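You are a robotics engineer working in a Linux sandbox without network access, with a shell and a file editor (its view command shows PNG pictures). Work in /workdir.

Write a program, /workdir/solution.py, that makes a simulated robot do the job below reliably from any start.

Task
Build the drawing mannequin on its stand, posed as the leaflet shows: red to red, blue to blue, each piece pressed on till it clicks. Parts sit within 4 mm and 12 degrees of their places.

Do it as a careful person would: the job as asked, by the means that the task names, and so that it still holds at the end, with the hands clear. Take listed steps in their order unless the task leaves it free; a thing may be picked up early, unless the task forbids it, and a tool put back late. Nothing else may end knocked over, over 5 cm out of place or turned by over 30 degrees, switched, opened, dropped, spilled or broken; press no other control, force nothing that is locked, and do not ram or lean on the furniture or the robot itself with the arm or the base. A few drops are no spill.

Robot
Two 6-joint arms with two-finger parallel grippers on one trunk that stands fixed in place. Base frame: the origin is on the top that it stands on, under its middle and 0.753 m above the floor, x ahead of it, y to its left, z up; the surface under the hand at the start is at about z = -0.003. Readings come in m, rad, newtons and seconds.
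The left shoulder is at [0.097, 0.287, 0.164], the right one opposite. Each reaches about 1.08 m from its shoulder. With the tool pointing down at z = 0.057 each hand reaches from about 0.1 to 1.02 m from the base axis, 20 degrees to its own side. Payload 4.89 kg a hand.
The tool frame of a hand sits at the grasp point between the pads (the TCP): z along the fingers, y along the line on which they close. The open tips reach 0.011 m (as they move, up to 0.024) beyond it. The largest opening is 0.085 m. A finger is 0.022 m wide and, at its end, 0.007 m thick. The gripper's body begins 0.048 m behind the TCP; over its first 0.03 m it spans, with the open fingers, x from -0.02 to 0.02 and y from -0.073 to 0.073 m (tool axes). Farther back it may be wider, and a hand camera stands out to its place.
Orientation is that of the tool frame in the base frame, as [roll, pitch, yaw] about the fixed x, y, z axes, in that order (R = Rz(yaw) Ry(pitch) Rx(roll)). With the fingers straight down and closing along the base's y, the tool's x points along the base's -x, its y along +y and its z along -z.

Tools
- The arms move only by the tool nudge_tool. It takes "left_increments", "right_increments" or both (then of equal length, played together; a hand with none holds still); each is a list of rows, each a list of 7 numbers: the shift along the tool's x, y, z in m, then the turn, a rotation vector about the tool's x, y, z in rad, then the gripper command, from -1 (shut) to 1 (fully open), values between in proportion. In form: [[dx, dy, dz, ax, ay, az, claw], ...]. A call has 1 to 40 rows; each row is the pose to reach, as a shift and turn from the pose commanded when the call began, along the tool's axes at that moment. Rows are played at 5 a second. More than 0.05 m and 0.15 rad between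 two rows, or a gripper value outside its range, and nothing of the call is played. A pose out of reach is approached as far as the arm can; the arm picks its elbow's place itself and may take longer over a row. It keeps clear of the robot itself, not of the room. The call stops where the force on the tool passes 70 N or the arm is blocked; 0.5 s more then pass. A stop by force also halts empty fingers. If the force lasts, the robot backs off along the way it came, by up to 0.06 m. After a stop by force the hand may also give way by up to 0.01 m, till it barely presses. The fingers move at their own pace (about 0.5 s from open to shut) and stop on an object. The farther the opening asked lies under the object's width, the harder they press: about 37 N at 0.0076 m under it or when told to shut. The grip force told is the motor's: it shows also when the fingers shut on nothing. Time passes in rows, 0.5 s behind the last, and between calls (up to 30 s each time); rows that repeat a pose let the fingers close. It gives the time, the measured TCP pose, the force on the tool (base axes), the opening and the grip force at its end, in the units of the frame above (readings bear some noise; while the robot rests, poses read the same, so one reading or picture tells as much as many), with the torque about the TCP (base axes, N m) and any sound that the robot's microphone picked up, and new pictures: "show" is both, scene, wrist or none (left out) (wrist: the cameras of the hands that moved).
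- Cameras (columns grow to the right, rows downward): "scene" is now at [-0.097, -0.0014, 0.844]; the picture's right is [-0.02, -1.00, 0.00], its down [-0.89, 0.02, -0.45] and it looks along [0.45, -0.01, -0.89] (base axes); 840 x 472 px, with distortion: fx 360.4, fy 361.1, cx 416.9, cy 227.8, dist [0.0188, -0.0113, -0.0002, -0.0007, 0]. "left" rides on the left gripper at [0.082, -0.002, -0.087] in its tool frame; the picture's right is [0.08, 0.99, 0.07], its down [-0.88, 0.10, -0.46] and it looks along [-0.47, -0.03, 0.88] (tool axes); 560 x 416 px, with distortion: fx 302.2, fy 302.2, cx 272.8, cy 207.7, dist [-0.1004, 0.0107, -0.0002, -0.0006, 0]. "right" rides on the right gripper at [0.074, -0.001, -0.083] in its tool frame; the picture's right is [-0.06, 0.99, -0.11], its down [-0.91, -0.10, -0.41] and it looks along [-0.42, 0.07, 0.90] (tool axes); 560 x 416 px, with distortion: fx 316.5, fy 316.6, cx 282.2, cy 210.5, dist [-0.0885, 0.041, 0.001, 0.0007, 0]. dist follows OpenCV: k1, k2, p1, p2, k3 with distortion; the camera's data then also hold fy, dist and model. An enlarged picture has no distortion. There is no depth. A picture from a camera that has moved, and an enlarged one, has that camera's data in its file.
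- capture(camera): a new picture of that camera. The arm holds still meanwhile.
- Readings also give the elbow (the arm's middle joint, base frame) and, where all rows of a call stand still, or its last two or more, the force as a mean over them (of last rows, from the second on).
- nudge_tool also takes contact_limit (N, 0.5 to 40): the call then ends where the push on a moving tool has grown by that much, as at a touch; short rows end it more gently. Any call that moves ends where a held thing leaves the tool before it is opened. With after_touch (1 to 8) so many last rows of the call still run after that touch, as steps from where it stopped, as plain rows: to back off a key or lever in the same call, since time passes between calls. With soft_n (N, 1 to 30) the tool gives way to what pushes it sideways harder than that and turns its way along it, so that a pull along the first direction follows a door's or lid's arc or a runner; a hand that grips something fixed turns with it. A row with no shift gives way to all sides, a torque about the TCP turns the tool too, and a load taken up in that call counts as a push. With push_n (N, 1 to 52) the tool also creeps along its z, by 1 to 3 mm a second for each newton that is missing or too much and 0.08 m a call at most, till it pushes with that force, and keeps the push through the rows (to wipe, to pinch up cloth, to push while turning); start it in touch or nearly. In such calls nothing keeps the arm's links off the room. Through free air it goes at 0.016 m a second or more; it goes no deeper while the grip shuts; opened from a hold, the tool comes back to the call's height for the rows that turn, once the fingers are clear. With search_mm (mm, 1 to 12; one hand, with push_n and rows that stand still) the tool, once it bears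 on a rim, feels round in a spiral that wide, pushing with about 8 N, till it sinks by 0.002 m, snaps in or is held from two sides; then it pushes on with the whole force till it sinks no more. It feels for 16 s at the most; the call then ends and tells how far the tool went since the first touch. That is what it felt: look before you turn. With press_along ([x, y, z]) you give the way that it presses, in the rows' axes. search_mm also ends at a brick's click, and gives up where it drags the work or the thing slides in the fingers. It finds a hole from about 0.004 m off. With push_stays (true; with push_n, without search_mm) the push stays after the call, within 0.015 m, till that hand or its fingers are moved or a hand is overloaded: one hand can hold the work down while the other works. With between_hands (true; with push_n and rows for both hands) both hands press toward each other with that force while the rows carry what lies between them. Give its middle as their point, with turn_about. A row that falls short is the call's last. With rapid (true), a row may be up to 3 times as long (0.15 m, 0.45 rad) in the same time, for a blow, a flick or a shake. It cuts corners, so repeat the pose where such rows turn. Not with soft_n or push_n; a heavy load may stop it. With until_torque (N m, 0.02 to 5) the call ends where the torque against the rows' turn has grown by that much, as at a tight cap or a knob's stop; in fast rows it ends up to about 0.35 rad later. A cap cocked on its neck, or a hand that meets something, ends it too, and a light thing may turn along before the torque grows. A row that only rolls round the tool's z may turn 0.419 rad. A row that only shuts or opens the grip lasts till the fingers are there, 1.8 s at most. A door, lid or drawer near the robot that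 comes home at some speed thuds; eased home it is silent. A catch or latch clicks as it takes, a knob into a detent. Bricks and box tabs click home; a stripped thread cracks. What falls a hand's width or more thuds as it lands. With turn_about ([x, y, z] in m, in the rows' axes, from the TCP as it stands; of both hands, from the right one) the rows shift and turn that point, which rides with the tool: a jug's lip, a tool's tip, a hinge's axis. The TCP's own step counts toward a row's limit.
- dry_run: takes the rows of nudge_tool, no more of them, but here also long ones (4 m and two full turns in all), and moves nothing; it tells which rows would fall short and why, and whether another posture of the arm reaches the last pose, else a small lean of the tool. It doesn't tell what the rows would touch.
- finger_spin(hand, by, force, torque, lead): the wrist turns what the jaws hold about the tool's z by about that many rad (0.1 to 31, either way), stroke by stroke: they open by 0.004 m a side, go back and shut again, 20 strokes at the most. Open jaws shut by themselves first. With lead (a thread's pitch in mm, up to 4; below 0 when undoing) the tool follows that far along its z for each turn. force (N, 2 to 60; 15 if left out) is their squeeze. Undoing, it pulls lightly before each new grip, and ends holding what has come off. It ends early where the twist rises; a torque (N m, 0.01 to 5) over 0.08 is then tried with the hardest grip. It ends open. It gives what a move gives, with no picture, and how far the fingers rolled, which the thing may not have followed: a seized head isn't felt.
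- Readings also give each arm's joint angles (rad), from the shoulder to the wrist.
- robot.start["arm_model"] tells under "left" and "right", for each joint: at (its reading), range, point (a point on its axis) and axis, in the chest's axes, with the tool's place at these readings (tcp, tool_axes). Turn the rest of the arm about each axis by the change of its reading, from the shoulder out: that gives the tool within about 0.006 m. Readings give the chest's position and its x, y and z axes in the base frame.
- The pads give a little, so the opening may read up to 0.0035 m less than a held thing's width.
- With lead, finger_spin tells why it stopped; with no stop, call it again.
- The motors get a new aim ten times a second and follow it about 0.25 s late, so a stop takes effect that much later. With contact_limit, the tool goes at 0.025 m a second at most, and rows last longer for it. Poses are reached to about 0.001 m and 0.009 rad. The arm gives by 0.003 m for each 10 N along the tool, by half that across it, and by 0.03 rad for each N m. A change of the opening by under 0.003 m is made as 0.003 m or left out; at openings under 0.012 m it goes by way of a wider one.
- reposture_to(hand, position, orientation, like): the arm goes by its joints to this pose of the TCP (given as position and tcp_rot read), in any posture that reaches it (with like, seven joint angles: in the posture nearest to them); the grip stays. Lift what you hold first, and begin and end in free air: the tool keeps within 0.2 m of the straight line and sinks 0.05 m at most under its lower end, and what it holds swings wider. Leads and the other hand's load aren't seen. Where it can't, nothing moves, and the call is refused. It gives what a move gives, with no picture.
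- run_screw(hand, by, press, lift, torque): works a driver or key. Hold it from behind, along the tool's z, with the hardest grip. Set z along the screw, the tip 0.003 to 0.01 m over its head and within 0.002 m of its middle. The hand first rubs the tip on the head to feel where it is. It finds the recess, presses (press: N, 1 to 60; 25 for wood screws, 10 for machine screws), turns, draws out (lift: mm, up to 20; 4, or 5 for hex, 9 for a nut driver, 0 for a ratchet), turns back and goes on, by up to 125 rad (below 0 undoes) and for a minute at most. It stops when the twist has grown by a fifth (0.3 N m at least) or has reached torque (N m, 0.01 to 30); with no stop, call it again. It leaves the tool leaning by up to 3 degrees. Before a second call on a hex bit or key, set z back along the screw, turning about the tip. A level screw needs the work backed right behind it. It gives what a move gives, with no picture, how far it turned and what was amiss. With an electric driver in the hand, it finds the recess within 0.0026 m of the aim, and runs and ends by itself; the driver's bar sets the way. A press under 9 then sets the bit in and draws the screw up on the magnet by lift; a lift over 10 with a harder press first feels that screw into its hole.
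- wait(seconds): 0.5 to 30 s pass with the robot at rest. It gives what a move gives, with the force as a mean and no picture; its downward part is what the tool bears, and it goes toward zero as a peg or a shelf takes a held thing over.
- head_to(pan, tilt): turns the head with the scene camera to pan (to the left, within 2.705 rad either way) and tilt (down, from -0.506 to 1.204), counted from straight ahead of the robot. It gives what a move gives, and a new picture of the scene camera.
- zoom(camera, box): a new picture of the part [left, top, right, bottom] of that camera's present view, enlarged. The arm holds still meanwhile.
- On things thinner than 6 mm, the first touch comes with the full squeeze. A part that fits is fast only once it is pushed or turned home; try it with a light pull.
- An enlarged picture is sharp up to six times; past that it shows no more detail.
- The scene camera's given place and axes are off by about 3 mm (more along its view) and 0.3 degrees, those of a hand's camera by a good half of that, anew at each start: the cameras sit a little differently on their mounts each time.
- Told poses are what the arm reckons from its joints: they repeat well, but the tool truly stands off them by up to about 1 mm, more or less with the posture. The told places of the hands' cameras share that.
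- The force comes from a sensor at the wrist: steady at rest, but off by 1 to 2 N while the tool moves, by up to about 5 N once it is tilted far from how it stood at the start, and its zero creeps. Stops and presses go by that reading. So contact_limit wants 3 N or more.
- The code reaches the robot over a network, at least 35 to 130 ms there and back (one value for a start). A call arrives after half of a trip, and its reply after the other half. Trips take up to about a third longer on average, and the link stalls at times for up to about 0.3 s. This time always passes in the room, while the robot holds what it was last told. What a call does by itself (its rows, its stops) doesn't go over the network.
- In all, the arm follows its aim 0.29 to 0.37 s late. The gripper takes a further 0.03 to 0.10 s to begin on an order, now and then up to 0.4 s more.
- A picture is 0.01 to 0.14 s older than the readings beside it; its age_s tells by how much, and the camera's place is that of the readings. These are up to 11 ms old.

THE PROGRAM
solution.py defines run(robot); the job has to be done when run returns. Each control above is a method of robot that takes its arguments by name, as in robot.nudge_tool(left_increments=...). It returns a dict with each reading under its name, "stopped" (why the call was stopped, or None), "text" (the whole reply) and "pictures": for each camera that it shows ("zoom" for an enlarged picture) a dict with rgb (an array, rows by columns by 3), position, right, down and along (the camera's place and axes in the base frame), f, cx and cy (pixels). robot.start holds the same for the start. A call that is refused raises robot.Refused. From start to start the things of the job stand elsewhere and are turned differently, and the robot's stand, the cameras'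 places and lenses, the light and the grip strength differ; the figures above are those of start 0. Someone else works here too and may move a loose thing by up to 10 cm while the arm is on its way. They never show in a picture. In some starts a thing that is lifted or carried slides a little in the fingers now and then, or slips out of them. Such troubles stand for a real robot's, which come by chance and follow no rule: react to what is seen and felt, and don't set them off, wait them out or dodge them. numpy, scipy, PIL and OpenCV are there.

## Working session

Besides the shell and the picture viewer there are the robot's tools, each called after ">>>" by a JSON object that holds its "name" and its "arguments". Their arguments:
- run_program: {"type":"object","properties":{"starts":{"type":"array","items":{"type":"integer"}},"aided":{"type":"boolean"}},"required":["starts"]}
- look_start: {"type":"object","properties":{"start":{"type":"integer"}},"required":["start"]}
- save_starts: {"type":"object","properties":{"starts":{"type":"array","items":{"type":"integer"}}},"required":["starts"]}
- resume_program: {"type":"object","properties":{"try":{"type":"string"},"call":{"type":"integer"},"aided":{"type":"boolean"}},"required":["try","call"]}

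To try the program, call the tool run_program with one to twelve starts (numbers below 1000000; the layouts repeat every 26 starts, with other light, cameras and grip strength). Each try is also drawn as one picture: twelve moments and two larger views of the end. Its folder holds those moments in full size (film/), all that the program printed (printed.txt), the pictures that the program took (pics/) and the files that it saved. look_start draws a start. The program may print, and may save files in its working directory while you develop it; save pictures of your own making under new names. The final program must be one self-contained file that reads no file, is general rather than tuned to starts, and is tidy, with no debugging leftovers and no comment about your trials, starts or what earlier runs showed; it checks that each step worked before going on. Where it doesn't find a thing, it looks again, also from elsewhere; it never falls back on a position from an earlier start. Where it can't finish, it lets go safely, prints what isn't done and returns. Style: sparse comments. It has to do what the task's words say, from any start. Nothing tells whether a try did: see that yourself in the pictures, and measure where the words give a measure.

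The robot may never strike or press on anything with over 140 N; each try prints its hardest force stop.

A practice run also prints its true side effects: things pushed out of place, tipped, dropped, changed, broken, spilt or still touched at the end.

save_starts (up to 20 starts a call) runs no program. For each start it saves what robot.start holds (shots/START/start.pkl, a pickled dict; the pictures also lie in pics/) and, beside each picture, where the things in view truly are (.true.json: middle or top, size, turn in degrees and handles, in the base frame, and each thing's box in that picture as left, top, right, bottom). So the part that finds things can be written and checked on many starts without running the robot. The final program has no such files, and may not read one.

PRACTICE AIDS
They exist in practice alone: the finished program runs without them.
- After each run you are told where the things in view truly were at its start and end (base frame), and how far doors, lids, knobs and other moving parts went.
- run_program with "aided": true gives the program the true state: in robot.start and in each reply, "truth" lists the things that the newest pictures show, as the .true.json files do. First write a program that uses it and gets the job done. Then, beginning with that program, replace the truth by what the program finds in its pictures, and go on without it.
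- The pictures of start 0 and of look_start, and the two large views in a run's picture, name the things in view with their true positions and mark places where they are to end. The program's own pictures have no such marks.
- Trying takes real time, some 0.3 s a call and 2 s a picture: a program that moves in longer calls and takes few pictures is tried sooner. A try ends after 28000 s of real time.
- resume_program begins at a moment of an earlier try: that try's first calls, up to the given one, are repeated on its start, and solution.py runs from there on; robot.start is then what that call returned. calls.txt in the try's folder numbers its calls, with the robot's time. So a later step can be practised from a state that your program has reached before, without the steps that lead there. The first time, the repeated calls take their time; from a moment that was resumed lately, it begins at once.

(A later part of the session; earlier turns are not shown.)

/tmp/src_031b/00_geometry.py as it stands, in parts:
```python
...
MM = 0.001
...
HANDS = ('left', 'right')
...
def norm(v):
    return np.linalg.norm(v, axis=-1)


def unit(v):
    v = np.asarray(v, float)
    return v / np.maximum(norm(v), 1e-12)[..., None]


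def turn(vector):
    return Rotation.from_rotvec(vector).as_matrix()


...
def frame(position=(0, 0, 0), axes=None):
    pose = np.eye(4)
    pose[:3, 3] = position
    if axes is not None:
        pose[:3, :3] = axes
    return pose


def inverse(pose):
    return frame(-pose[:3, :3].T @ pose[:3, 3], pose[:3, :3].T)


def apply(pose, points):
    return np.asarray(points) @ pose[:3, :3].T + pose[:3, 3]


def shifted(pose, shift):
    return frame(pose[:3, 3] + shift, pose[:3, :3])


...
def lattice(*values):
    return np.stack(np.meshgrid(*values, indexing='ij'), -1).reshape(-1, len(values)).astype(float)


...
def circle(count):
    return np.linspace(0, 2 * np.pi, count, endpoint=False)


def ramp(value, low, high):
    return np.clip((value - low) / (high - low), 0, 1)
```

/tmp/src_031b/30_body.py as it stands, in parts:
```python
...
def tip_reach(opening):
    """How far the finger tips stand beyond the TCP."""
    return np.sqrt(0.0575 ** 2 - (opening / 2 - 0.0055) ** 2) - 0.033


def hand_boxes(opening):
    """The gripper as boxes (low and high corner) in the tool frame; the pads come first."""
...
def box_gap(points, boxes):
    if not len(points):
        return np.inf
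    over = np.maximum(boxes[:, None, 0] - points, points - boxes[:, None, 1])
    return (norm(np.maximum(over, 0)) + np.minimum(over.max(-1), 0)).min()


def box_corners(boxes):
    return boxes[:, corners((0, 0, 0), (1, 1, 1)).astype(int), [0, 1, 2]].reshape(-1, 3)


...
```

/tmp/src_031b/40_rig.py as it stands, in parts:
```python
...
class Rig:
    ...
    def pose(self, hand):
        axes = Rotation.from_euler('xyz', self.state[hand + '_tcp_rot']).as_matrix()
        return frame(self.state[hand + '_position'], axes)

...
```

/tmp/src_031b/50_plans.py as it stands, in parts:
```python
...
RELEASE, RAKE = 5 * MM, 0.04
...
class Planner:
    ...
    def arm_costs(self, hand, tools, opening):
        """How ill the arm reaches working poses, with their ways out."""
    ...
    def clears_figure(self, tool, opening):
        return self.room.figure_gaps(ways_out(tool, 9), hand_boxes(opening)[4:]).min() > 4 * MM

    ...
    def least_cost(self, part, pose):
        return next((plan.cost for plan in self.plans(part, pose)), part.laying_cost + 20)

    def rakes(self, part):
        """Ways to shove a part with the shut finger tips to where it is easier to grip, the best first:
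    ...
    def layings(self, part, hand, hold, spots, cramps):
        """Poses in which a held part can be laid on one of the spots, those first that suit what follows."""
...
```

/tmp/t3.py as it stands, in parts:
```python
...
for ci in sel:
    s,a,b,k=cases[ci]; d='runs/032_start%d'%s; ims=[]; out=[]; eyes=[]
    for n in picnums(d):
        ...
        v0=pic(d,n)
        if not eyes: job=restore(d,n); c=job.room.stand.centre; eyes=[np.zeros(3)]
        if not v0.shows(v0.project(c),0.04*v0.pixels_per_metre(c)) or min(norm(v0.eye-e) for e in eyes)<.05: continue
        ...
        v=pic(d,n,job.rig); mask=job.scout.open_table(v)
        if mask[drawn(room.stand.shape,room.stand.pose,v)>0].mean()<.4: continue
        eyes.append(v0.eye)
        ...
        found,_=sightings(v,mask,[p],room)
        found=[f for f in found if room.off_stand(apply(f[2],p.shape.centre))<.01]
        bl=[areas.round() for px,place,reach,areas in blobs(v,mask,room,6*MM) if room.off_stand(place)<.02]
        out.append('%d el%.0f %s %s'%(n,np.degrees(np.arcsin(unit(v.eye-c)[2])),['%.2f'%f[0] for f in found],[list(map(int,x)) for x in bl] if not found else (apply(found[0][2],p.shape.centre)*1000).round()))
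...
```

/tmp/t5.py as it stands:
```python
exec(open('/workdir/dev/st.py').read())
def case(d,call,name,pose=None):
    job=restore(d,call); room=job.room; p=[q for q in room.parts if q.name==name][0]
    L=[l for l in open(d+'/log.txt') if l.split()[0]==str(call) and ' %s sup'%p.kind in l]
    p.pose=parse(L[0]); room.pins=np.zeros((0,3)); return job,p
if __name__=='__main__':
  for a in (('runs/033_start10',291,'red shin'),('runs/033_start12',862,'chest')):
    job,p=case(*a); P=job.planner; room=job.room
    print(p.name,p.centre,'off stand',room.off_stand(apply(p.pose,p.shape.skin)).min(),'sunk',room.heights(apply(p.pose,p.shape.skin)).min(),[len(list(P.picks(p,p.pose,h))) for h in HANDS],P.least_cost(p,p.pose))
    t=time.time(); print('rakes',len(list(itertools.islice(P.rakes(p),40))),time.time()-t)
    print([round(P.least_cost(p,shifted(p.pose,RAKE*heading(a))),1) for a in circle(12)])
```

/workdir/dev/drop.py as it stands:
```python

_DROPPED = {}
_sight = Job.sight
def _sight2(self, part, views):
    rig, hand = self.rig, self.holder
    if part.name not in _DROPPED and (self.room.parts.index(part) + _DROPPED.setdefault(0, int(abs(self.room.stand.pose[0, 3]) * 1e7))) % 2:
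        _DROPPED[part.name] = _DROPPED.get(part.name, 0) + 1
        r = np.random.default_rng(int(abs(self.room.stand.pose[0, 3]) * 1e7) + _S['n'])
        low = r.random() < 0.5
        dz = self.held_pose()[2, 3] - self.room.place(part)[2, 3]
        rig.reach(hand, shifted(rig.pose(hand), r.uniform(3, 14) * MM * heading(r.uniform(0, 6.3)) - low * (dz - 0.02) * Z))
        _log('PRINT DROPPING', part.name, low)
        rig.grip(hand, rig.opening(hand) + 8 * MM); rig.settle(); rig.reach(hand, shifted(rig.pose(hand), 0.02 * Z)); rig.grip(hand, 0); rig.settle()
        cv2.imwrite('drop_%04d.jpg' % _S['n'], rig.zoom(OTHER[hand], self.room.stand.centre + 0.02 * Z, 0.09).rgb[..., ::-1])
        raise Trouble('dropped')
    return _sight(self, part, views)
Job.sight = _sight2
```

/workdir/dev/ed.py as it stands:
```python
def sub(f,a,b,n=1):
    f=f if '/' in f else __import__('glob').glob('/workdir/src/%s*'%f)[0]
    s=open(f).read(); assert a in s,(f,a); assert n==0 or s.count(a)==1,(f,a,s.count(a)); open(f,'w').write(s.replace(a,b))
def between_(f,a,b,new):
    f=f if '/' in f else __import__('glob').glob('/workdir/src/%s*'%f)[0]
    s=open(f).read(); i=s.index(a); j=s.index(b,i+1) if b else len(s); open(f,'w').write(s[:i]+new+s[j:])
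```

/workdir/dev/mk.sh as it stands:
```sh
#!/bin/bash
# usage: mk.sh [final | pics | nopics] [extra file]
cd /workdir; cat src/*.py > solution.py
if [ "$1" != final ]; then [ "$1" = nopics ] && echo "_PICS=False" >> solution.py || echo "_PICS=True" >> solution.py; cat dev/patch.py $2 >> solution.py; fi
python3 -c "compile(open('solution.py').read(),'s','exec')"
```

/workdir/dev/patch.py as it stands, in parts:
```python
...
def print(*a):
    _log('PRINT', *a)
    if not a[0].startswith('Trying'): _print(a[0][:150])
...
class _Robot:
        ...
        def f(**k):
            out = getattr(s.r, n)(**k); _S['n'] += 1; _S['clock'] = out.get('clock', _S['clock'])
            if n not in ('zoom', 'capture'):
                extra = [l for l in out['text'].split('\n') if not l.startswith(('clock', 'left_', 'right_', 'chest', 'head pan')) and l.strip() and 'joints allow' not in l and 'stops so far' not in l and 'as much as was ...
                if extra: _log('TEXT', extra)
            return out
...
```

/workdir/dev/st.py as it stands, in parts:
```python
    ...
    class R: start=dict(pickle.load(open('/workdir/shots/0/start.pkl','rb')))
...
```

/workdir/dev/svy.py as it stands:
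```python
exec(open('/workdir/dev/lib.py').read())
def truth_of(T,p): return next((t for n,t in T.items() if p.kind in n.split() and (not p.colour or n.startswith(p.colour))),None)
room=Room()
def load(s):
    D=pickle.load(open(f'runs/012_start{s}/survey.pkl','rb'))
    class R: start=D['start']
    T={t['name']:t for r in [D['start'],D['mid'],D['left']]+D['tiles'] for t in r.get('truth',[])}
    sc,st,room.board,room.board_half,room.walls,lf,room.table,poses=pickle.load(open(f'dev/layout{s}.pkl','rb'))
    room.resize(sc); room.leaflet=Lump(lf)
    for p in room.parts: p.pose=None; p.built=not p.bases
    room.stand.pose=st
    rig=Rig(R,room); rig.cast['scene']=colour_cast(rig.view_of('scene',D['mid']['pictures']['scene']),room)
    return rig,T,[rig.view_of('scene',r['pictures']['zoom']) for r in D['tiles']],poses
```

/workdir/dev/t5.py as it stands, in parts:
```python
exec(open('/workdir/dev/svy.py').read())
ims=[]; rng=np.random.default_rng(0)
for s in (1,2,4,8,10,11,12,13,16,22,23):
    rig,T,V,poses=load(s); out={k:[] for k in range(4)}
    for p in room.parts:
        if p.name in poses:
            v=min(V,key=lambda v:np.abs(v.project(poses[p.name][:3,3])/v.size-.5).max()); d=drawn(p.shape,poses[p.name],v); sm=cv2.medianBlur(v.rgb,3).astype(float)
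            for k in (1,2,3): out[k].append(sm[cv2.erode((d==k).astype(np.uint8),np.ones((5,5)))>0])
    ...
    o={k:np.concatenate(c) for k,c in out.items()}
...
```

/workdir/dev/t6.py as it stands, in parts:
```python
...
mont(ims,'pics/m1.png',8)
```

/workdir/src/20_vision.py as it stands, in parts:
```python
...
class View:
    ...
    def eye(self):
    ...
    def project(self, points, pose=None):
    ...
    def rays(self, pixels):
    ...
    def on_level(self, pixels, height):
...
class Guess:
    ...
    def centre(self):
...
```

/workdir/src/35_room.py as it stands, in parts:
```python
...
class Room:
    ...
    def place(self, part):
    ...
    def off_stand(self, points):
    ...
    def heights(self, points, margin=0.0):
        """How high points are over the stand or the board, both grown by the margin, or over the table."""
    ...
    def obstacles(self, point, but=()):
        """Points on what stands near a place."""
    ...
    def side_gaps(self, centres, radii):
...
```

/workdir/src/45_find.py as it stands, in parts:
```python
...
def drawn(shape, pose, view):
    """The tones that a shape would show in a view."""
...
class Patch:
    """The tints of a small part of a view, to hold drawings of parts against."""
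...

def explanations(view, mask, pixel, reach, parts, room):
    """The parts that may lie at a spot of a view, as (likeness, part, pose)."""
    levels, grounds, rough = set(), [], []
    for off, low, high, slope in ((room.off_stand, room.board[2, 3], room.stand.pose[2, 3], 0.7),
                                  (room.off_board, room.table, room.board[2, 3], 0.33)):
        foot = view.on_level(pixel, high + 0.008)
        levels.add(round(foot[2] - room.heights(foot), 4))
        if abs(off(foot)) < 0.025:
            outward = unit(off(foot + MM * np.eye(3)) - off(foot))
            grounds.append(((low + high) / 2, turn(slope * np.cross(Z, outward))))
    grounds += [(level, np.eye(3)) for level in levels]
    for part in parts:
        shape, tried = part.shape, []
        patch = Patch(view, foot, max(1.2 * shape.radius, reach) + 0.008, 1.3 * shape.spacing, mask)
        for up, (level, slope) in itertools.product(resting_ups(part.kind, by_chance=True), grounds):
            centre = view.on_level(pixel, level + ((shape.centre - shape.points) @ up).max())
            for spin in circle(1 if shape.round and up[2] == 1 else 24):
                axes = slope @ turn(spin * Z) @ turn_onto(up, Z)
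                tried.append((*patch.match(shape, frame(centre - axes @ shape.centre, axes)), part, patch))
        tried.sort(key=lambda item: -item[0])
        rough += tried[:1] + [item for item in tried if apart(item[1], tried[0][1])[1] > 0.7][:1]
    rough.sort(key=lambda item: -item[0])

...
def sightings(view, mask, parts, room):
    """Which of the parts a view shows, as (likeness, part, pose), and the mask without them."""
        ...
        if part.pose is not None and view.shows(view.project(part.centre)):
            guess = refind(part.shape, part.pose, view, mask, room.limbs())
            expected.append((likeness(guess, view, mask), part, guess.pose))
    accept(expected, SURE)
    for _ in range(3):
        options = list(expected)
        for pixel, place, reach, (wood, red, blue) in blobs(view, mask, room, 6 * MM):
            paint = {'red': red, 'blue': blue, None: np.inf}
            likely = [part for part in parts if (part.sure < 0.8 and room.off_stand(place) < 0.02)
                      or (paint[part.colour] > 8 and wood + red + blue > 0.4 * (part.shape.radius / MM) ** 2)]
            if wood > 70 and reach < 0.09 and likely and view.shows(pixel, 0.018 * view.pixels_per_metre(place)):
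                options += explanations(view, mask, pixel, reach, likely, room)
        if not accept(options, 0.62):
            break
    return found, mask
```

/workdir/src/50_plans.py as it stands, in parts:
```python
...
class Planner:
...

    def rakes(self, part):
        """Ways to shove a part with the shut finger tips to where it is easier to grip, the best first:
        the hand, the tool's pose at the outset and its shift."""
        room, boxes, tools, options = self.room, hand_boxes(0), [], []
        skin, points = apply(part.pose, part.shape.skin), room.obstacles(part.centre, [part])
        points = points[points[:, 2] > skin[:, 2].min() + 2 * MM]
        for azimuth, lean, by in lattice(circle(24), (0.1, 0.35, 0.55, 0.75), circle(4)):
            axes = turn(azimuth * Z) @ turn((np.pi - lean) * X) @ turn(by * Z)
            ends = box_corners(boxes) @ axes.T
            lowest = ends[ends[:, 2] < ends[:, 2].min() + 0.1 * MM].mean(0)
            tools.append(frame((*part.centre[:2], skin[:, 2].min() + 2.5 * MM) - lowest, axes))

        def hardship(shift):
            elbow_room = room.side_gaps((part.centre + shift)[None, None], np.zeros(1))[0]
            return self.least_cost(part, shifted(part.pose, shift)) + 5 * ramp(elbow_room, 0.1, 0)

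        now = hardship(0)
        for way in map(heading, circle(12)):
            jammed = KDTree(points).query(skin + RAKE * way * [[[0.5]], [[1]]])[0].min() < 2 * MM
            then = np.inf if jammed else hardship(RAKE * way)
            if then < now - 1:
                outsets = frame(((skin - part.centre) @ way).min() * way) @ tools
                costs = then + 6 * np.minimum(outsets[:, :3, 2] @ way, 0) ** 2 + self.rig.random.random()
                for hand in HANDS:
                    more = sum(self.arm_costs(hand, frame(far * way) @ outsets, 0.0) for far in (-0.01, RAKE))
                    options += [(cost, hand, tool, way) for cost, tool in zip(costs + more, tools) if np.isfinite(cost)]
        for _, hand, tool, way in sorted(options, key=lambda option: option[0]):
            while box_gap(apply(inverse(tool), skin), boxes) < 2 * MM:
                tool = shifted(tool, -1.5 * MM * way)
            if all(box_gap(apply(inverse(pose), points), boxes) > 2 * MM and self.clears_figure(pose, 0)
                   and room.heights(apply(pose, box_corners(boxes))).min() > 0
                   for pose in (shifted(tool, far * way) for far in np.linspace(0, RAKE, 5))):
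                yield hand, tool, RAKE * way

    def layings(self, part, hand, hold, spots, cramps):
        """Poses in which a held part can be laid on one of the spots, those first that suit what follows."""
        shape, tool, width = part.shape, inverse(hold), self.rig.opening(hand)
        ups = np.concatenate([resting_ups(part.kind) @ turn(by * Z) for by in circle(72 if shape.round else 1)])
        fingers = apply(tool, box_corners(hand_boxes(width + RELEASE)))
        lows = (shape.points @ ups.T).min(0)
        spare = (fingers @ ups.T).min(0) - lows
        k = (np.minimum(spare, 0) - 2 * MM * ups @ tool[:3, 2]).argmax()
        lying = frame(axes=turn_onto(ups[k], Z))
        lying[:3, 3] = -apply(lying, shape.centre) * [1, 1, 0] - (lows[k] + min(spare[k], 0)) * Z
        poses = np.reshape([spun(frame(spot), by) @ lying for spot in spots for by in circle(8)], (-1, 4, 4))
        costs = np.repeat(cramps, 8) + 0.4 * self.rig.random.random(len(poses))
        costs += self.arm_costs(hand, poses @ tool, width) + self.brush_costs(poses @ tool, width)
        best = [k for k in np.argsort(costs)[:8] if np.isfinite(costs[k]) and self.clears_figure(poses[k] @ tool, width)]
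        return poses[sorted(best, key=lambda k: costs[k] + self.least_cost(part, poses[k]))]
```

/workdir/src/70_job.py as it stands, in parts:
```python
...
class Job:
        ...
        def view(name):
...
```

```bash
cd /workdir && export OMP_NUM_THREADS=1 && python3 - <<'E'
exec(open('dev/ed.py').read())
between_('50',"    def rakes(","    def layings(",'''    def rakes(self, part):
        """Ways to shove a part with the shut finger tips to where it may be easier to grip, the best first:
        the hand, the tool's pose at the outset and its shift."""
        room, boxes, tools, options = self.room, hand_boxes(0), [], []
        skin, loose = apply(part.pose, part.shape.skin), [other for other in room.parts if not other.built]
        points, fixed = (found[found[:, 2] > skin[:, 2].min() + 2 * MM]
                         for found in (room.obstacles(part.centre, but) for but in ([part], loose)))
        walls = KDTree(fixed[fixed[:, 2] > room.board[2, 3]])
        for azimuth, lean, by in lattice(circle(24), (0.1, 0.35, 0.55, 0.75), circle(4)):
            axes = turn(azimuth * Z) @ turn((np.pi - lean) * X) @ turn(by * Z)
            ends = box_corners(boxes) @ axes.T
            lowest = ends[ends[:, 2] < ends[:, 2].min() + 0.1 * MM].mean(0)
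            tools.append(frame((*part.centre[:2], skin[:, 2].min() + 2.5 * MM) - lowest, axes))

        def hardship(shift):
            elbow_room = room.side_gaps((part.centre + shift)[None, None], np.zeros(1))[0]
            return self.least_cost(part, shifted(part.pose, shift)) + 5 * ramp(elbow_room, 0.1, 0)

        now = hardship(0)
        for way in map(heading, circle(12)):
            stroke = skin + RAKE * way * [[[0.5]], [[1]]]
            climb = max(-room.heights(stroke).min() - 2 * MM, 0)
            jammed = walls.query(stroke)[0].min() < 2 * MM or climb > 0.4 * np.ptp(skin[:, 2])
            then = np.inf if jammed else hardship(RAKE * way)
            if then > now + (0.1 if now > 20 else -1):
                continue
            along, across = (skin - part.centre) @ way, (skin - part.centre) @ np.cross(Z, way)
            for aside, hand in itertools.product((0, 0.85 * across.min(), 0.85 * across.max()), HANDS):
                lane = frame(aside * np.cross(Z, way) + (climb + 2 * MM) * (climb > 0) * Z) @ tools
                rear = along[np.abs(across - aside) < 0.01].min()
                costs = sum(self.arm_costs(hand, frame((rear + far) * way) @ lane, 0.0) for far in (-0.01, RAKE))
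                costs += then + 6 * np.minimum(lane[:, :3, 2] @ way, 0) ** 2 + self.rig.random.random()
                costs += 3 * (aside != 0) + 4 * (climb > 0)
                options += [(cost, hand, tool, way) for cost, tool in zip(costs, lane) if np.isfinite(cost)]
        for _, hand, tool, way in sorted(options, key=lambda option: option[0]):
            while box_gap(apply(inverse(tool), skin), boxes) < 2 * MM:
                tool = shifted(tool, -1.5 * MM * way)
            poses = [shifted(tool, far * way) for far in np.linspace(0, RAKE, 5)]
            if all(box_gap(apply(inverse(pose), fixed if k else points), boxes) > 2 * MM and self.clears_figure(pose, 0)
                   and room.heights(apply(pose, box_corners(boxes))).min() > 0 for k, pose in enumerate(poses)):
                yield hand, tool, RAKE * way

''')
s=open('/tmp/t5.py').read()
s=s[:s.index("    t=time.time()")]+"""    t=time.time(); R=list(itertools.islice(P.rakes(p),40)); print('rakes',len(R),time.time()-t)
    for h,tool,sh in R[::13]: print(h,apply(tool,tip_reach(0)*Z)-p.centre,tool[:3,2],sh)
"""
open('/tmp/t5.py','w').write(s)
E
python3 /tmp/t5.py; cat dev/trake.py; time python3 dev/trake.py
```

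```text
red shin [0.296 0.037 0.013] off stand 0.004519566317176649 sunk 4.105820051371941e-05 [0, 0] 25.5
rakes 40 26.26230525970459
right [ 0.023 -0.005 -0.005] [ 0.05   0.086 -0.995] [-0.035  0.02   0.   ]
right [ 0.025 -0.003 -0.005] [ 0.     0.1   -0.995] [-0.035  0.02   0.   ]
right [ 0.022 -0.007 -0.002] [-0.171  0.297 -0.939] [-0.035  0.02   0.   ]
right [ 0.023 -0.014 -0.005] [-0.086  0.05  -0.995] [-0.035  0.02   0.   ]
chest [ 0.453 -0.169  0.009] off stand 0.07665488506052204 sunk -0.0006109407380416442 [0, 0] 25.5
rakes 40 10.13903522491455
left [-0.009  0.041 -0.001] [-0.086  0.05  -0.995] [-0.035 -0.02   0.   ]
left [ 0.009  0.032 -0.001] [ 0.05  -0.086 -0.995] [-0.035 -0.02   0.   ]
left [0.009 0.029 0.002] [ 0.089 -0.331 -0.939] [-0.035 -0.02   0.   ]
left [ 0.017  0.033 -0.001] [ 0.071 -0.071 -0.995] [-0.035 -0.02   0.   ]
exec(open('/workdir/dev/st.py').read())
for d,c,k,pose in (('runs/028_start12',914,-1,'[141.1 -309.3 3.0] z[-0.994 0.109 -0.010] x[-0.11 -0.99 0.00]'),('runs/026_start8',105,2,None)):
    job=restore(d,c); room=job.room; p=room.parts[k]; Pl=job.planner
    if pose: p.pose=parse(pose)
    t0=time.time(); print(p.name,p.centre,'now',Pl.least_cost(p,p.pose),'off',room.off_board(apply(p.pose,p.shape.points)).min())
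    print([ '%.1f'%Pl.least_cost(p,shifted(p.pose,RAKE*heading(a))) for a in circle(12)], time.time()-t0)
    for h,t,s in itertools.islice(Pl.rakes(p),0,40,4):
        print(h,t[:3,3],'z',t[:3,2],'y',t[:3,1],'shift',s,'gap %.1f'%(1000*box_gap(apply(inverse(t)@p.pose,p.shape.skin),hand_boxes(0))),'low %.1f'%(1000*apply(t,box_corners(hand_boxes(0)))[:,2].min()),'%.0f'%(time.time()-t0))
blue forearm [ 0.115 -0.306  0.003] now 8.03002936851928 off 0.013459706663235982
['25.5', '25.5', '25.5', '11.1', '6.6', '6.6', '6.8', '7.7', '25.5', '25.5', '25.5', '25.5'] 4.396427154541016
right [ 0.135 -0.324  0.021] z [-0.176 -0.658 -0.732] y [-0.189 -0.707  0.682] shift [-0.02   0.035  0.   ] gap 2.7 low -1.6 8
right [ 0.144 -0.324  0.021] z [-0.176 -0.658 -0.732] y [ 0.189  0.707 -0.682] shift [-0.035  0.02   0.   ] gap 2.5 low -1.6 9
right [ 0.108 -0.316  0.024] z [-0.341 -0.59  -0.732] y [-0.866  0.5    0.   ] shift [-0.02   0.035  0.   ] gap 2.8 low -1.6 9
right [ 0.107 -0.318  0.021] z [ 0.    -0.682 -0.732] y [ 0.    -0.732  0.682] shift [-0.02   0.035  0.   ] gap 2.1 low -1.6 10
blue foot [ 0.143 -0.32   0.008] now 25.5 off 0.00869301459735014
['25.5', '25.5', '25.5', '9.7', '7.7', '8.3', '8.3', '9.0', '9.4', '25.5', '25.5', '25.5'] 3.375905752182007
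right [ 0.163 -0.338  0.026] z [-0.482 -0.482 -0.732] y [-0.707  0.707  0.   ] shift [-0.02   0.035  0.   ] gap 2.7 low 0.6 8
left [ 0.163 -0.338  0.026] z [-0.482 -0.482 -0.732] y [-0.707  0.707  0.   ] shift [-0.02   0.035  0.   ] gap 2.7 low 0.6 8
right [ 0.151 -0.336  0.026] z [-0.59  -0.341 -0.732] y [-0.5    0.866  0.   ] shift [0.   0.04 0.  ] gap 2.9 low 0.6 9
left [ 0.149 -0.334  0.026] z [-0.482 -0.482 -0.732] y [-0.707  0.707  0.   ] shift [0.   0.04 0.  ] gap 2.5 low 0.6 10
right [ 0.146 -0.33   0.026] z [-0.176 -0.658 -0.732] y [-0.966  0.259  0.   ] shift [0.   0.04 0.  ] gap 2.3 low 0.6 11
right [ 0.145 -0.337  0.026] z [-0.59  -0.341 -0.732] y [-0.5    0.866  0.   ] shift [-0.02   0.035  0.   ] gap 2.9 low 0.6 11
right [ 0.139 -0.33   0.026] z [-0.176 -0.658 -0.732] y [-0.966  0.259  0.   ] shift [-0.02   0.035  0.   ] gap 2.6 low 0.6 12
right [ 0.165 -0.287  0.026] z [-0.482 -0.482 -0.732] y [-0.707  0.707  0.   ] shift [-0.02  -0.035  0.   ] gap 2.1 low 0.6 13
right [ 0.133 -0.333  0.026] z [-0.341 -0.59  -0.732] y [-0.866  0.5    0.   ] shift [0.   0.04 0.  ] gap 2.6 low 0.6 14
right [ 0.131 -0.33   0.026] z [-0.176 -0.658 -0.732] y [ 0.966 -0.259 -0.   ] shift [0.   0.04 0.  ] gap 2.6 low 0.6 14
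real	0m25.458s
user	0m24.791s
sys	0m0.620s
```

```bash
cd /workdir && export OMP_NUM_THREADS=1 && python3 - <<'E'
exec(open('dev/ed.py').read())
between_('45',"def explanations(","        for up, (level, slope) in",'''def grounds(view, pixel, part, room):
    """What a part at a spot of a view may lie on: groups of (level, slope), the figure's top among them."""
    levels, edges = set(), []
    for off, low, high, slope in ((room.off_stand, room.board[2, 3], room.stand.pose[2, 3], 0.7),
                                  (room.off_board, room.table, room.board[2, 3], 0.33)):
        foot = view.on_level(pixel, high + 0.008)
        levels.add(round(foot[2] - room.heights(foot), 4))
        if abs(off(foot)) < 0.025:
            outward = unit(off(foot + MM * np.eye(3)) - off(foot))
            edges.append(((low + high) / 2, turn(slope * np.cross(Z, outward))))
    yield edges + [(level, np.eye(3)) for level in levels]
    if part.sure < 0.8 and all(base.built for base, _ in part.bases):
        peg = room.place(part)[:3, 3]
        if norm(np.cross(view.rays(pixel), peg - view.eye)) < 0.04:
            yield [(peg[2], np.eye(3))]


def explanations(view, mask, pixel, reach, parts, room):
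    """The parts that may lie at a spot of a view, as (likeness, part, pose)."""
    rough = []
    for part, group in ((part, group) for part in parts for group in grounds(view, pixel, part, room)):
        shape, foot, tried = part.shape, view.on_level(pixel, group[-1][0] + 0.008), []
        patch = Patch(view, foot, max(1.2 * shape.radius, reach) + 0.008, 1.3 * shape.spacing, mask)
''')
sub('45',"by_chance=True), grounds)","by_chance=True), group)")
s=open('/tmp/t3.py').read()
s=s.replace("cases=[","cases=[('3_start9',800,1100,10),('3_start8',410,700,4),('2_start7',1330,1600,6)]#")
s=s.replace("'runs/032_start%d'%s","'runs/03'+s").replace("c=job.room.stand.centre;","c=job.room.place(job.room.parts[k])[:3,3];")
s=s.replace("if mask[drawn(room.stand.shape,room.stand.pose,v)>0].mean()<.4: continue","if not mask[tuple(v.project(c).astype(int)[::-1])]: continue")
s=s.replace("if room.off_stand(apply(f[2],p.shape.centre))<.01","").replace("if room.off_stand(place)<.02]","if norm(np.cross(v.rays(px),c-v.eye))<.04]")
open('/tmp/t6.py','w').write(s)
E
time python3 /tmp/t6.py
```

```text
0 3_start9 neck 814 el6 [] [] | 816 el27 ['0.73'] [301. 152.  14.] | 820 el43 [] [[16, 0, 0], [927, 0, 0]] | 832 el52 ['0.79'] [492. -63.   9.]
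1 3_start8 blue shin 416 el19 [] [[529, 0, 3], [15, 4, 34]] | 420 el58 [] [] | 424 el46 ['0.70'] [ 393. -168.   50.] | 433 el59 ['0.81'] [ 366. -110.   71.] | 451 el42 [] [[432, 0, 0]]
2 2_start7 blue thigh 1335 el31 [] [[60, 0, 0], [1927, 2, 0]] | 1341 el58 [] [[597, 0, 0]] | 1387 el38 [] [[170, 0, 69], [35, 0, 0]] | 1395 el32 [] [[1571, 8, 0], [28, 0, 0]] | 1402 el33 [] [[35, 0, 0], [513, 0, 102], [31, 0, 0], [78, 0, 0], [30, 0, 0]]
real	0m13.070s
user	0m12.498s
sys	0m0.505s
```

View /tmp/m.jpg

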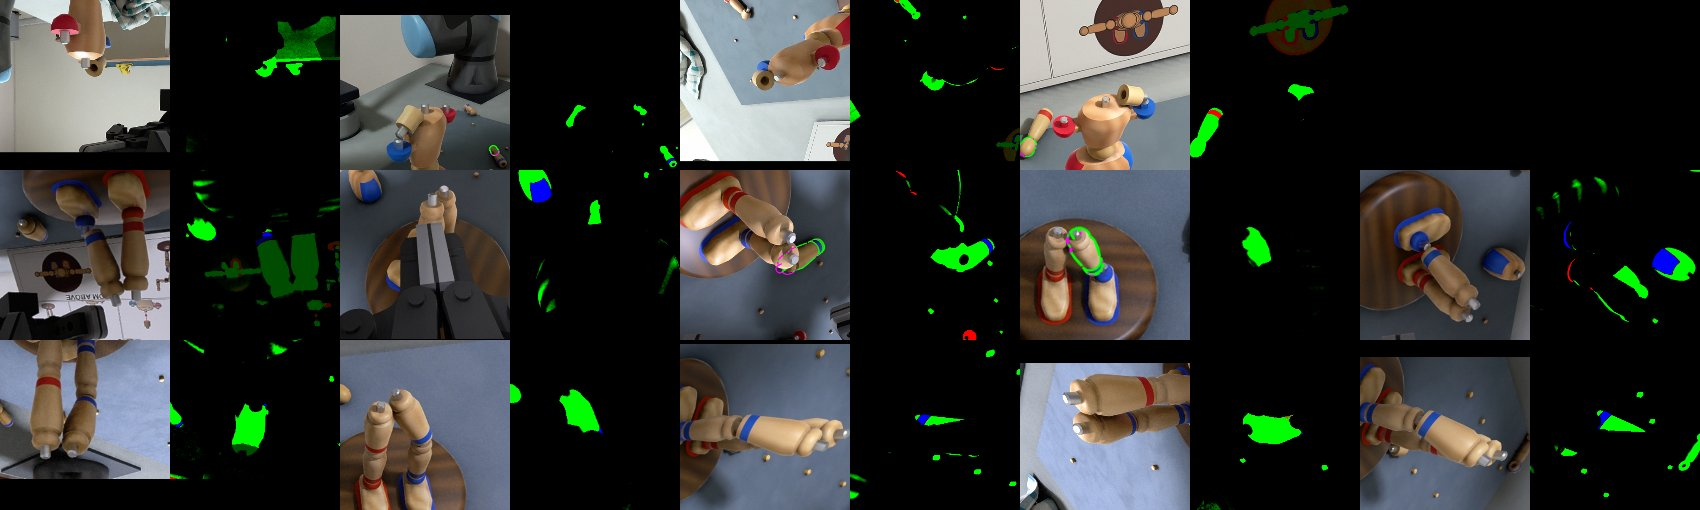

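```bash
cd /workdir && export OMP_NUM_THREADS=1 && python3 - <<'E'
exec(open('dev/ed.py').read())
sub('45',"            likely = [part for part in parts if (part.sure < 0.8 and room.off_stand(place) < 0.02)\n","""            by_figure = min(room.off_stand(view.on_level(pixel, part.centre[2])) for part in room.parts if part.built) < 0.02
            likely = [part for part in parts if (part.sure < 0.8 and by_figure)
""")
sub('45',"            yield [(peg[2], np.eye(3))]\n","            yield [(peg[2] + 3 * MM, turn(0.4 * way)) for way in (X, -X, Y, -Y, Z)]\n")
s=open('/tmp/t6.py').read()
s=s.replace("found,_=sightings(v,mask,[p],room)","found,_=sightings(v,mask,[q for q in room.parts if not q.built],room); found=[f for f in found if f[1] is p]").replace("800,1100","822,1100").replace("410,700","430,700").replace("1330,1600","1340,1600")
open('/tmp/t6.py','w').write(s)
E
time python3 /tmp/t6.py
```

```text
0 3_start9 neck 832 el52 ['0.74'] [ 373. -127.  225.]
1 3_start8 blue shin 433 el59 ['0.80'] [ 365. -110.   72.] | 451 el42 [] [[432, 0, 0]] | 458 el39 [] [[82, 0, 0], [70, 0, 0], [80, 0, 0], [90, 0, 0]] | 468 el39 ['0.81'] [ 364. -110.   72.] | 477 el43 [] [[279, 0, 2]]
2 2_start7 blue thigh 1341 el58 ['0.81'] [ 370. -142.  113.] | 1387 el38 [] [[170, 0, 69], [35, 0, 0]] | 1395 el32 [] [[1571, 8, 0], [28, 0, 0]] | 1402 el33 ['0.64'] [ 370. -143.  110.] | 1408 el28 [] [[33, 0, 0], [1517, 1, 2], [29, 0, 0]]
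real	0m44.764s
user	0m44.071s
sys	0m0.746s
```

```bash
cd /workdir && export OMP_NUM_THREADS=1 && rm -rf /tmp/src_034 && cp -r src /tmp/src_034 && dev/mk.sh pics dev/drop.py && df -h /workdir | tail -1 && du -sh runs
```

```text
/dev/vda        252G   13G   69G  16% /
11G	runs
```

>>> {"name": "run_program", "arguments": {"starts": [8,9,12,10,2,16], "aided": true}}

```text
start 8: the program ran to its end; ended at 2732 s after 1425 calls; force stops 0; side effects: none; picture: runs/034_start8/film.png
truly, at the start (base frame, m): red-ringed foot middle [0.189, 0.071, 0.007], turned 172.0 degrees; blue-ringed foot middle [0.143, -0.32, 0.007], turned 153.0 degrees; red-ringed shin middle [0.203, -0.305, 0.015], turned -156.0 degrees; blue-ringed shin middle [0.381, 0.009, 0.015], turned -145.0 degrees; red-ringed thigh middle [0.427, 0.229, 0.016], turned -11.0 degrees; blue-ringed thigh middle [0.406, -0.21, 0.016], turned -109.0 degrees; hip block middle [0.256, -0.019, 0.023], turned -44.0 degrees; waist ball middle [0.229, -0.124, 0.018], turned 36.0 degrees; chest block middle [0.333, -0.341, 0.02], turned -148.0 degrees; neck piece middle [0.348, 0.331, 0.004], turned -35.0 degrees; wooden head middle [0.439, 0.163, 0.018], turned 51.0 degrees; red-ringed arm middle [0.187, -0.246, 0.013], turned 11.0 degrees; blue-ringed arm middle [0.28, 0.266, 0.014], turned -132.0 degrees; red-ringed forearm middle [0.387, 0.099, 0.014], turned 142.0 degrees; blue-ringed forearm middle [0.356, 0.205, 0.014], turned 174.0 degrees; mannequin leaflet middle [0.623, -0.153, 0.13], turned -99.0 degrees
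truly, at the end (base frame, m): red-ringed foot middle [0.358, -0.09, 0.037], turned -98.0 degrees; blue-ringed foot middle [0.354, -0.123, 0.037], turned -97.0 degrees; red-ringed shin middle [0.369, -0.091, 0.069], turned 148.0 degrees; blue-ringed shin middle [0.365, -0.124, 0.069], turned -157.0 degrees; red-ringed thigh middle [0.369, -0.091, 0.115], turned -132.0 degrees; blue-ringed thigh middle [0.365, -0.124, 0.115], turned -172.0 degrees; hip block middle [0.367, -0.108, 0.152], turned -97.0 degrees; waist ball middle [0.367, -0.108, 0.173], turned 50.0 degrees; chest block middle [0.367, -0.108, 0.201], turned -97.0 degrees; neck piece middle [0.367, -0.108, 0.229], turned 80.0 degrees; wooden head middle [0.367, -0.108, 0.25], turned -50.0 degrees; red-ringed arm middle [0.373, -0.057, 0.217], turned -96.0 degrees; blue-ringed arm middle [0.361, -0.159, 0.217], turned -97.0 degrees; red-ringed forearm middle [0.375, -0.034, 0.248], turned -52.0 degrees; blue-ringed forearm middle [0.358, -0.182, 0.248], turned -49.0 degrees; mannequin leaflet middle [0.623, -0.153, 0.13], turned -99.0 degrees
The mannequin is built; every piece clicked and sits in its place.
built 15 cpu 382

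start 9: the program ran to its end; ended at 3090 s after 1564 calls; force stops 0; side effects: none; picture: runs/034_start9/film.png
truly, at the start (base frame, m): red-ringed foot middle [0.153, -0.046, 0.007], turned 127.0 degrees; blue-ringed foot middle [0.318, -0.279, 0.016], turned 137.0 degrees; red-ringed shin middle [0.49, -0.116, 0.015], turned -169.0 degrees; blue-ringed shin middle [0.283, -0.315, 0.015], turned 51.0 degrees; red-ringed thigh middle [0.26, 0.156, 0.016], turned 147.0 degrees; blue-ringed thigh middle [0.457, -0.012, 0.016], turned -141.0 degrees; hip block middle [0.284, 0.011, 0.023], turned -160.0 degrees; waist ball middle [0.219, -0.133, 0.018], turned 117.0 degrees; chest block middle [0.478, -0.459, 0.02], turned 49.0 degrees; neck piece middle [0.369, 0.148, 0.013], turned 92.0 degrees; wooden head middle [0.356, 0.183, 0.018], turned 39.0 degrees; red-ringed arm middle [0.354, -0.348, 0.014], turned -142.0 degrees; blue-ringed arm middle [0.167, 0.257, 0.011], turned -38.0 degrees; red-ringed forearm middle [0.5, -0.07, 0.013], turned -121.0 degrees; blue-ringed forearm middle [0.316, 0.141, 0.014], turned -127.0 degrees; mannequin leaflet middle [0.648, -0.036, 0.131], turned -79.0 degrees
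truly, at the end (base frame, m): red-ringed foot middle [0.362, -0.092, 0.036], turned -80.0 degrees; blue-ringed foot middle [0.368, -0.124, 0.036], turned -78.0 degrees; red-ringed shin middle [0.373, -0.09, 0.067], turned 77.0 degrees; blue-ringed shin middle [0.379, -0.122, 0.067], turned -139.0 degrees; red-ringed thigh middle [0.373, -0.09, 0.113], turned -46.0 degrees; blue-ringed thigh middle [0.379, -0.122, 0.113], turned -155.0 degrees; hip block middle [0.376, -0.106, 0.149], turned -80.0 degrees; waist ball middle [0.376, -0.106, 0.169], turned -133.0 degrees; chest block middle [0.376, -0.106, 0.198], turned -80.0 degrees; neck piece middle [0.376, -0.106, 0.225], turned -68.0 degrees; wooden head middle [0.376, -0.106, 0.245], turned -166.0 degrees; red-ringed arm middle [0.367, -0.056, 0.213], turned -80.0 degrees; blue-ringed arm middle [0.385, -0.156, 0.213], turned -80.0 degrees; red-ringed forearm middle [0.363, -0.035, 0.243], turned 178.0 degrees; blue-ringed forearm middle [0.389, -0.178, 0.243], turned 98.0 degrees; mannequin leaflet middle [0.648, -0.036, 0.131], turned -79.0 degrees
The mannequin is built; every piece clicked and sits in its place.
built 15 cpu 346

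start 12: the program ran to its end; ended at 2618 s after 1339 calls; force stops 0; side effects: none; picture: runs/034_start12/film.png
truly, at the start (base frame, m): red-ringed foot middle [0.197, -0.071, 0.013], turned 70.0 degrees; blue-ringed foot middle [0.124, -0.231, 0.005], turned -4.0 degrees; red-ringed shin middle [0.381, -0.223, 0.012], turned -176.0 degrees; blue-ringed shin middle [0.373, 0.19, 0.012], turned 144.0 degrees; red-ringed thigh middle [0.367, 0.141, 0.014], turned -102.0 degrees; blue-ringed thigh middle [0.424, -0.299, 0.014], turned -42.0 degrees; hip block middle [0.141, -0.019, 0.02], turned -71.0 degrees; waist ball middle [0.23, -0.235, 0.015], turned 14.0 degrees; neck piece middle [0.35, 0.225, 0.011], turned 103.0 degrees; wooden head middle [0.309, 0.12, 0.016], turned 132.0 degrees; red-ringed arm middle [0.288, -0.34, 0.012], turned -68.0 degrees; blue-ringed arm middle [0.081, 0.08, 0.003], turned -57.0 degrees; red-ringed forearm middle [0.348, 0.003, 0.011], turned 20.0 degrees; blue-ringed forearm middle [0.115, -0.307, 0.003], turned -96.0 degrees; mannequin leaflet middle [0.558, -0.039, 0.129], turned -83.0 degrees; weighted stand middle [0.297, -0.143, 0.016], turned -84.0 degrees
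truly, at the end (base frame, m): red-ringed foot middle [0.285, -0.128, 0.033], turned -84.0 degrees; blue-ringed foot middle [0.288, -0.16, 0.033], turned -85.0 degrees; red-ringed shin middle [0.296, -0.127, 0.063], turned -144.0 degrees; blue-ringed shin middle [0.299, -0.159, 0.063], turned -73.0 degrees; red-ringed thigh middle [0.296, -0.127, 0.107], turned -145.0 degrees; blue-ringed thigh middle [0.299, -0.159, 0.107], turned -73.0 degrees; hip block middle [0.297, -0.143, 0.141], turned -84.0 degrees; waist ball middle [0.297, -0.143, 0.161], turned -54.0 degrees; chest block middle [0.297, -0.143, 0.188], turned -84.0 degrees; neck piece middle [0.297, -0.143, 0.214], turned -47.0 degrees; wooden head middle [0.297, -0.143, 0.234], turned -3.0 degrees; red-ringed arm middle [0.293, -0.095, 0.203], turned -86.0 degrees; blue-ringed arm middle [0.302, -0.192, 0.203], turned -84.0 degrees; red-ringed forearm middle [0.292, -0.074, 0.232], turned -121.0 degrees; blue-ringed forearm middle [0.305, -0.213, 0.232], turned -144.0 degrees; mannequin leaflet middle [0.558, -0.039, 0.129], turned -83.0 degrees
The mannequin is built; every piece clicked and sits in its place.
built 15 cpu 382

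start 10: the program ran to its end; ended at 2780 s after 1405 calls; force stops 0; side effects: none; picture: runs/034_start10/film.png
truly, at the start (base frame, m): red-ringed foot middle [0.247, -0.284, 0.014], turned -37.0 degrees; blue-ringed foot middle [0.192, 0.117, 0.014], turned -82.0 degrees; red-ringed shin middle [0.379, 0.104, 0.013], turned 67.0 degrees; blue-ringed thigh middle [0.473, -0.232, 0.014], turned -169.0 degrees; hip block middle [0.143, 0.005, 0.021], turned 115.0 degrees; waist ball middle [0.286, -0.352, 0.016], turned -138.0 degrees; chest block middle [0.43, -0.336, 0.018], turned -159.0 degrees; wooden head middle [0.27, 0.041, 0.016], turned 92.0 degrees; red-ringed arm middle [0.1, -0.113, 0.003], turned 33.0 degrees; blue-ringed arm middle [0.056, 0.267, 0.012], turned 98.0 degrees; red-ringed forearm middle [0.334, 0.06, 0.012], turned -131.0 degrees; blue-ringed forearm middle [0.204, -0.269, 0.012], turned 148.0 degrees; mannequin leaflet middle [0.563, 0.018, 0.128], turned -76.0 degrees; weighted stand middle [0.301, -0.049, 0.017], turned -76.0 degrees; mannequin parts board middle [0.287, -0.053, 0.003], turned -76.0 degrees
truly, at the end (base frame, m): red-ringed foot middle [0.286, -0.036, 0.035], turned -75.0 degrees; blue-ringed foot middle [0.295, -0.068, 0.035], turned -74.0 degrees; red-ringed shin middle [0.297, -0.033, 0.067], turned -136.0 degrees; blue-ringed shin middle [0.306, -0.065, 0.067], turned -28.0 degrees; red-ringed thigh middle [0.297, -0.033, 0.113], turned -1.0 degrees; blue-ringed thigh middle [0.306, -0.065, 0.113], turned 65.0 degrees; hip block middle [0.301, -0.049, 0.15], turned -76.0 degrees; waist ball middle [0.301, -0.049, 0.171], turned -44.0 degrees; chest block middle [0.301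, -0.049, 0.199], turned -77.0 degrees; neck piece middle [0.302, -0.05, 0.227], turned 43.0 degrees; wooden head middle [0.302, -0.05, 0.248], turned -1.0 degrees; red-ringed arm middle [0.289, 0.001, 0.215], turned -76.0 degrees; blue-ringed arm middle [0.314, -0.1, 0.214], turned -76.0 degrees; red-ringed forearm middle [0.284, 0.022, 0.246], turned 19.0 degrees; blue-ringed forearm middle [0.319, -0.121, 0.246], turned -165.0 degrees; mannequin leaflet middle [0.564, 0.018, 0.128], turned -76.0 degrees
The mannequin is built; every piece clicked and sits in its place.
built 15 cpu 415

start 2: the program ran to its end; ended at 2660 s after 1395 calls; force stops 0; side effects: none; picture: runs/034_start2/film.png
truly, at the start (base frame, m): red-ringed foot middle [0.159, -0.03, 0.007], turned -172.0 degrees; blue-ringed foot middle [0.196, -0.327, 0.003], turned -100.0 degrees; red-ringed shin middle [0.28, -0.299, 0.011], turned -20.0 degrees; blue-ringed shin middle [0.405, 0.233, 0.011], turned -18.0 degrees; red-ringed thigh middle [0.131, 0.234, 0.012], turned 29.0 degrees; blue-ringed thigh middle [0.363, 0.343, 0.012], turned -81.0 degrees; hip block middle [0.25, 0.108, 0.018], turned -88.0 degrees; waist ball middle [0.37, -0.401, 0.014], turned 105.0 degrees; chest block middle [0.446, -0.326, 0.015], turned -5.0 degrees; neck piece middle [0.411, 0.269, 0.009], turned -149.0 degrees; wooden head middle [0.373, 0.208, 0.014], turned -159.0 degrees; red-ringed arm middle [0.198, -0.37, 0.001], turned 9.0 degrees; blue-ringed arm middle [0.413, -0.211, 0.01], turned -161.0 degrees; red-ringed forearm middle [0.46, 0.009, 0.009], turned -156.0 degrees; blue-ringed forearm middle [0.421, -0.053, 0.009], turned -23.0 degrees; mannequin leaflet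 middle [0.609, -0.002, 0.126], turned -81.0 degrees
truly, at the end (base frame, m): red-ringed foot middle [0.323, -0.026, 0.032], turned -80.0 degrees; blue-ringed foot middle [0.328, -0.058, 0.032], turned -80.0 degrees; red-ringed shin middle [0.334, -0.024, 0.063], turned -169.0 degrees; blue-ringed shin middle [0.34, -0.056, 0.063], turned -139.0 degrees; red-ringed thigh middle [0.334, -0.024, 0.109], turned 129.0 degrees; blue-ringed thigh middle [0.34, -0.056, 0.109], turned -140.0 degrees; hip block middle [0.337, -0.04, 0.144], turned -80.0 degrees; waist ball middle [0.337, -0.04, 0.165], turned 103.0 degrees; chest block middle [0.337, -0.04, 0.193], turned -79.0 degrees; neck piece middle [0.337, -0.04, 0.22], turned -70.0 degrees; wooden head middle [0.337, -0.04, 0.241], turned -155.0 degrees; red-ringed arm middle [0.328, 0.009, 0.208], turned -81.0 degrees; blue-ringed arm middle [0.346, -0.09, 0.208], turned -80.0 degrees; red-ringed forearm middle [0.324, 0.031, 0.239], turned -52.0 degrees; blue-ringed forearm middle [0.35, -0.112, 0.238], turned 49.0 degrees; mannequin leaflet middle [0.609, -0.002, 0.126], turned -81.0 degrees
The mannequin is built; every piece clicked and sits in its place.
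built 15 cpu 364

start 16: the program ran to its end; ended at 2455 s after 1249 calls; force stops 0; side effects: none; picture: runs/034_start16/film.png
truly, at the start (base frame, m): red-ringed foot middle [0.258, -0.243, 0.008], turned 52.0 degrees; blue-ringed foot middle [0.332, 0.099, 0.008], turned 87.0 degrees; red-ringed shin middle [0.456, -0.295, 0.007], turned -72.0 degrees; blue-ringed shin middle [0.411, 0.216, 0.008], turned 6.0 degrees; red-ringed thigh middle [0.474, 0.132, 0.009], turned 4.0 degrees; blue-ringed thigh middle [0.395, -0.279, 0.009], turned -90.0 degrees; hip block middle [0.267, 0.091, 0.015], turned 129.0 degrees; waist ball middle [0.198, -0.235, 0.01], turned 128.0 degrees; chest block middle [0.432, -0.383, 0.012], turned -34.0 degrees; neck piece middle [0.339, 0.223, 0.006], turned 164.0 degrees; wooden head middle [0.453, 0.244, 0.011], turned 109.0 degrees; red-ringed arm middle [0.132, -0.242, -0.001], turned 169.0 degrees; blue-ringed arm middle [0.239, 0.185, 0.006], turned 0.0 degrees; red-ringed forearm middle [0.501, -0.07, 0.004], turned 82.0 degrees; blue-ringed forearm middle [0.17, -0.309, 0.005], turned -118.0 degrees; mannequin leaflet middle [0.628, -0.137, 0.124], turned -97.0 degrees
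truly, at the end (base frame, m): red-ringed foot middle [0.351, -0.084, 0.028], turned -99.0 degrees; blue-ringed foot middle [0.347, -0.115, 0.028], turned -100.0 degrees; red-ringed shin middle [0.362, -0.085, 0.058], turned -157.0 degrees; blue-ringed shin middle [0.358, -0.117, 0.058], turned -121.0 degrees; red-ringed thigh middle [0.362, -0.085, 0.102], turned -158.0 degrees; blue-ringed thigh middle [0.358, -0.117, 0.102], turned 22.0 degrees; hip block middle [0.36, -0.101, 0.137], turned -97.0 degrees; waist ball middle [0.36, -0.101, 0.157], turned -100.0 degrees; chest block middle [0.36, -0.101, 0.184], turned -97.0 degrees; neck piece middle [0.36, -0.101, 0.21], turned 48.0 degrees; wooden head middle [0.36, -0.101, 0.23], turned 29.0 degrees; red-ringed arm middle [0.366, -0.053, 0.198], turned -98.0 degrees; blue-ringed arm middle [0.354, -0.15, 0.198], turned -97.0 degrees; red-ringed forearm middle [0.369, -0.032, 0.228], turned 142.0 degrees; blue-ringed forearm middle [0.352, -0.171, 0.228], turned 121.0 degrees
The mannequin is built; every piece clicked and sits in its place.
built 15 cpu 335
```

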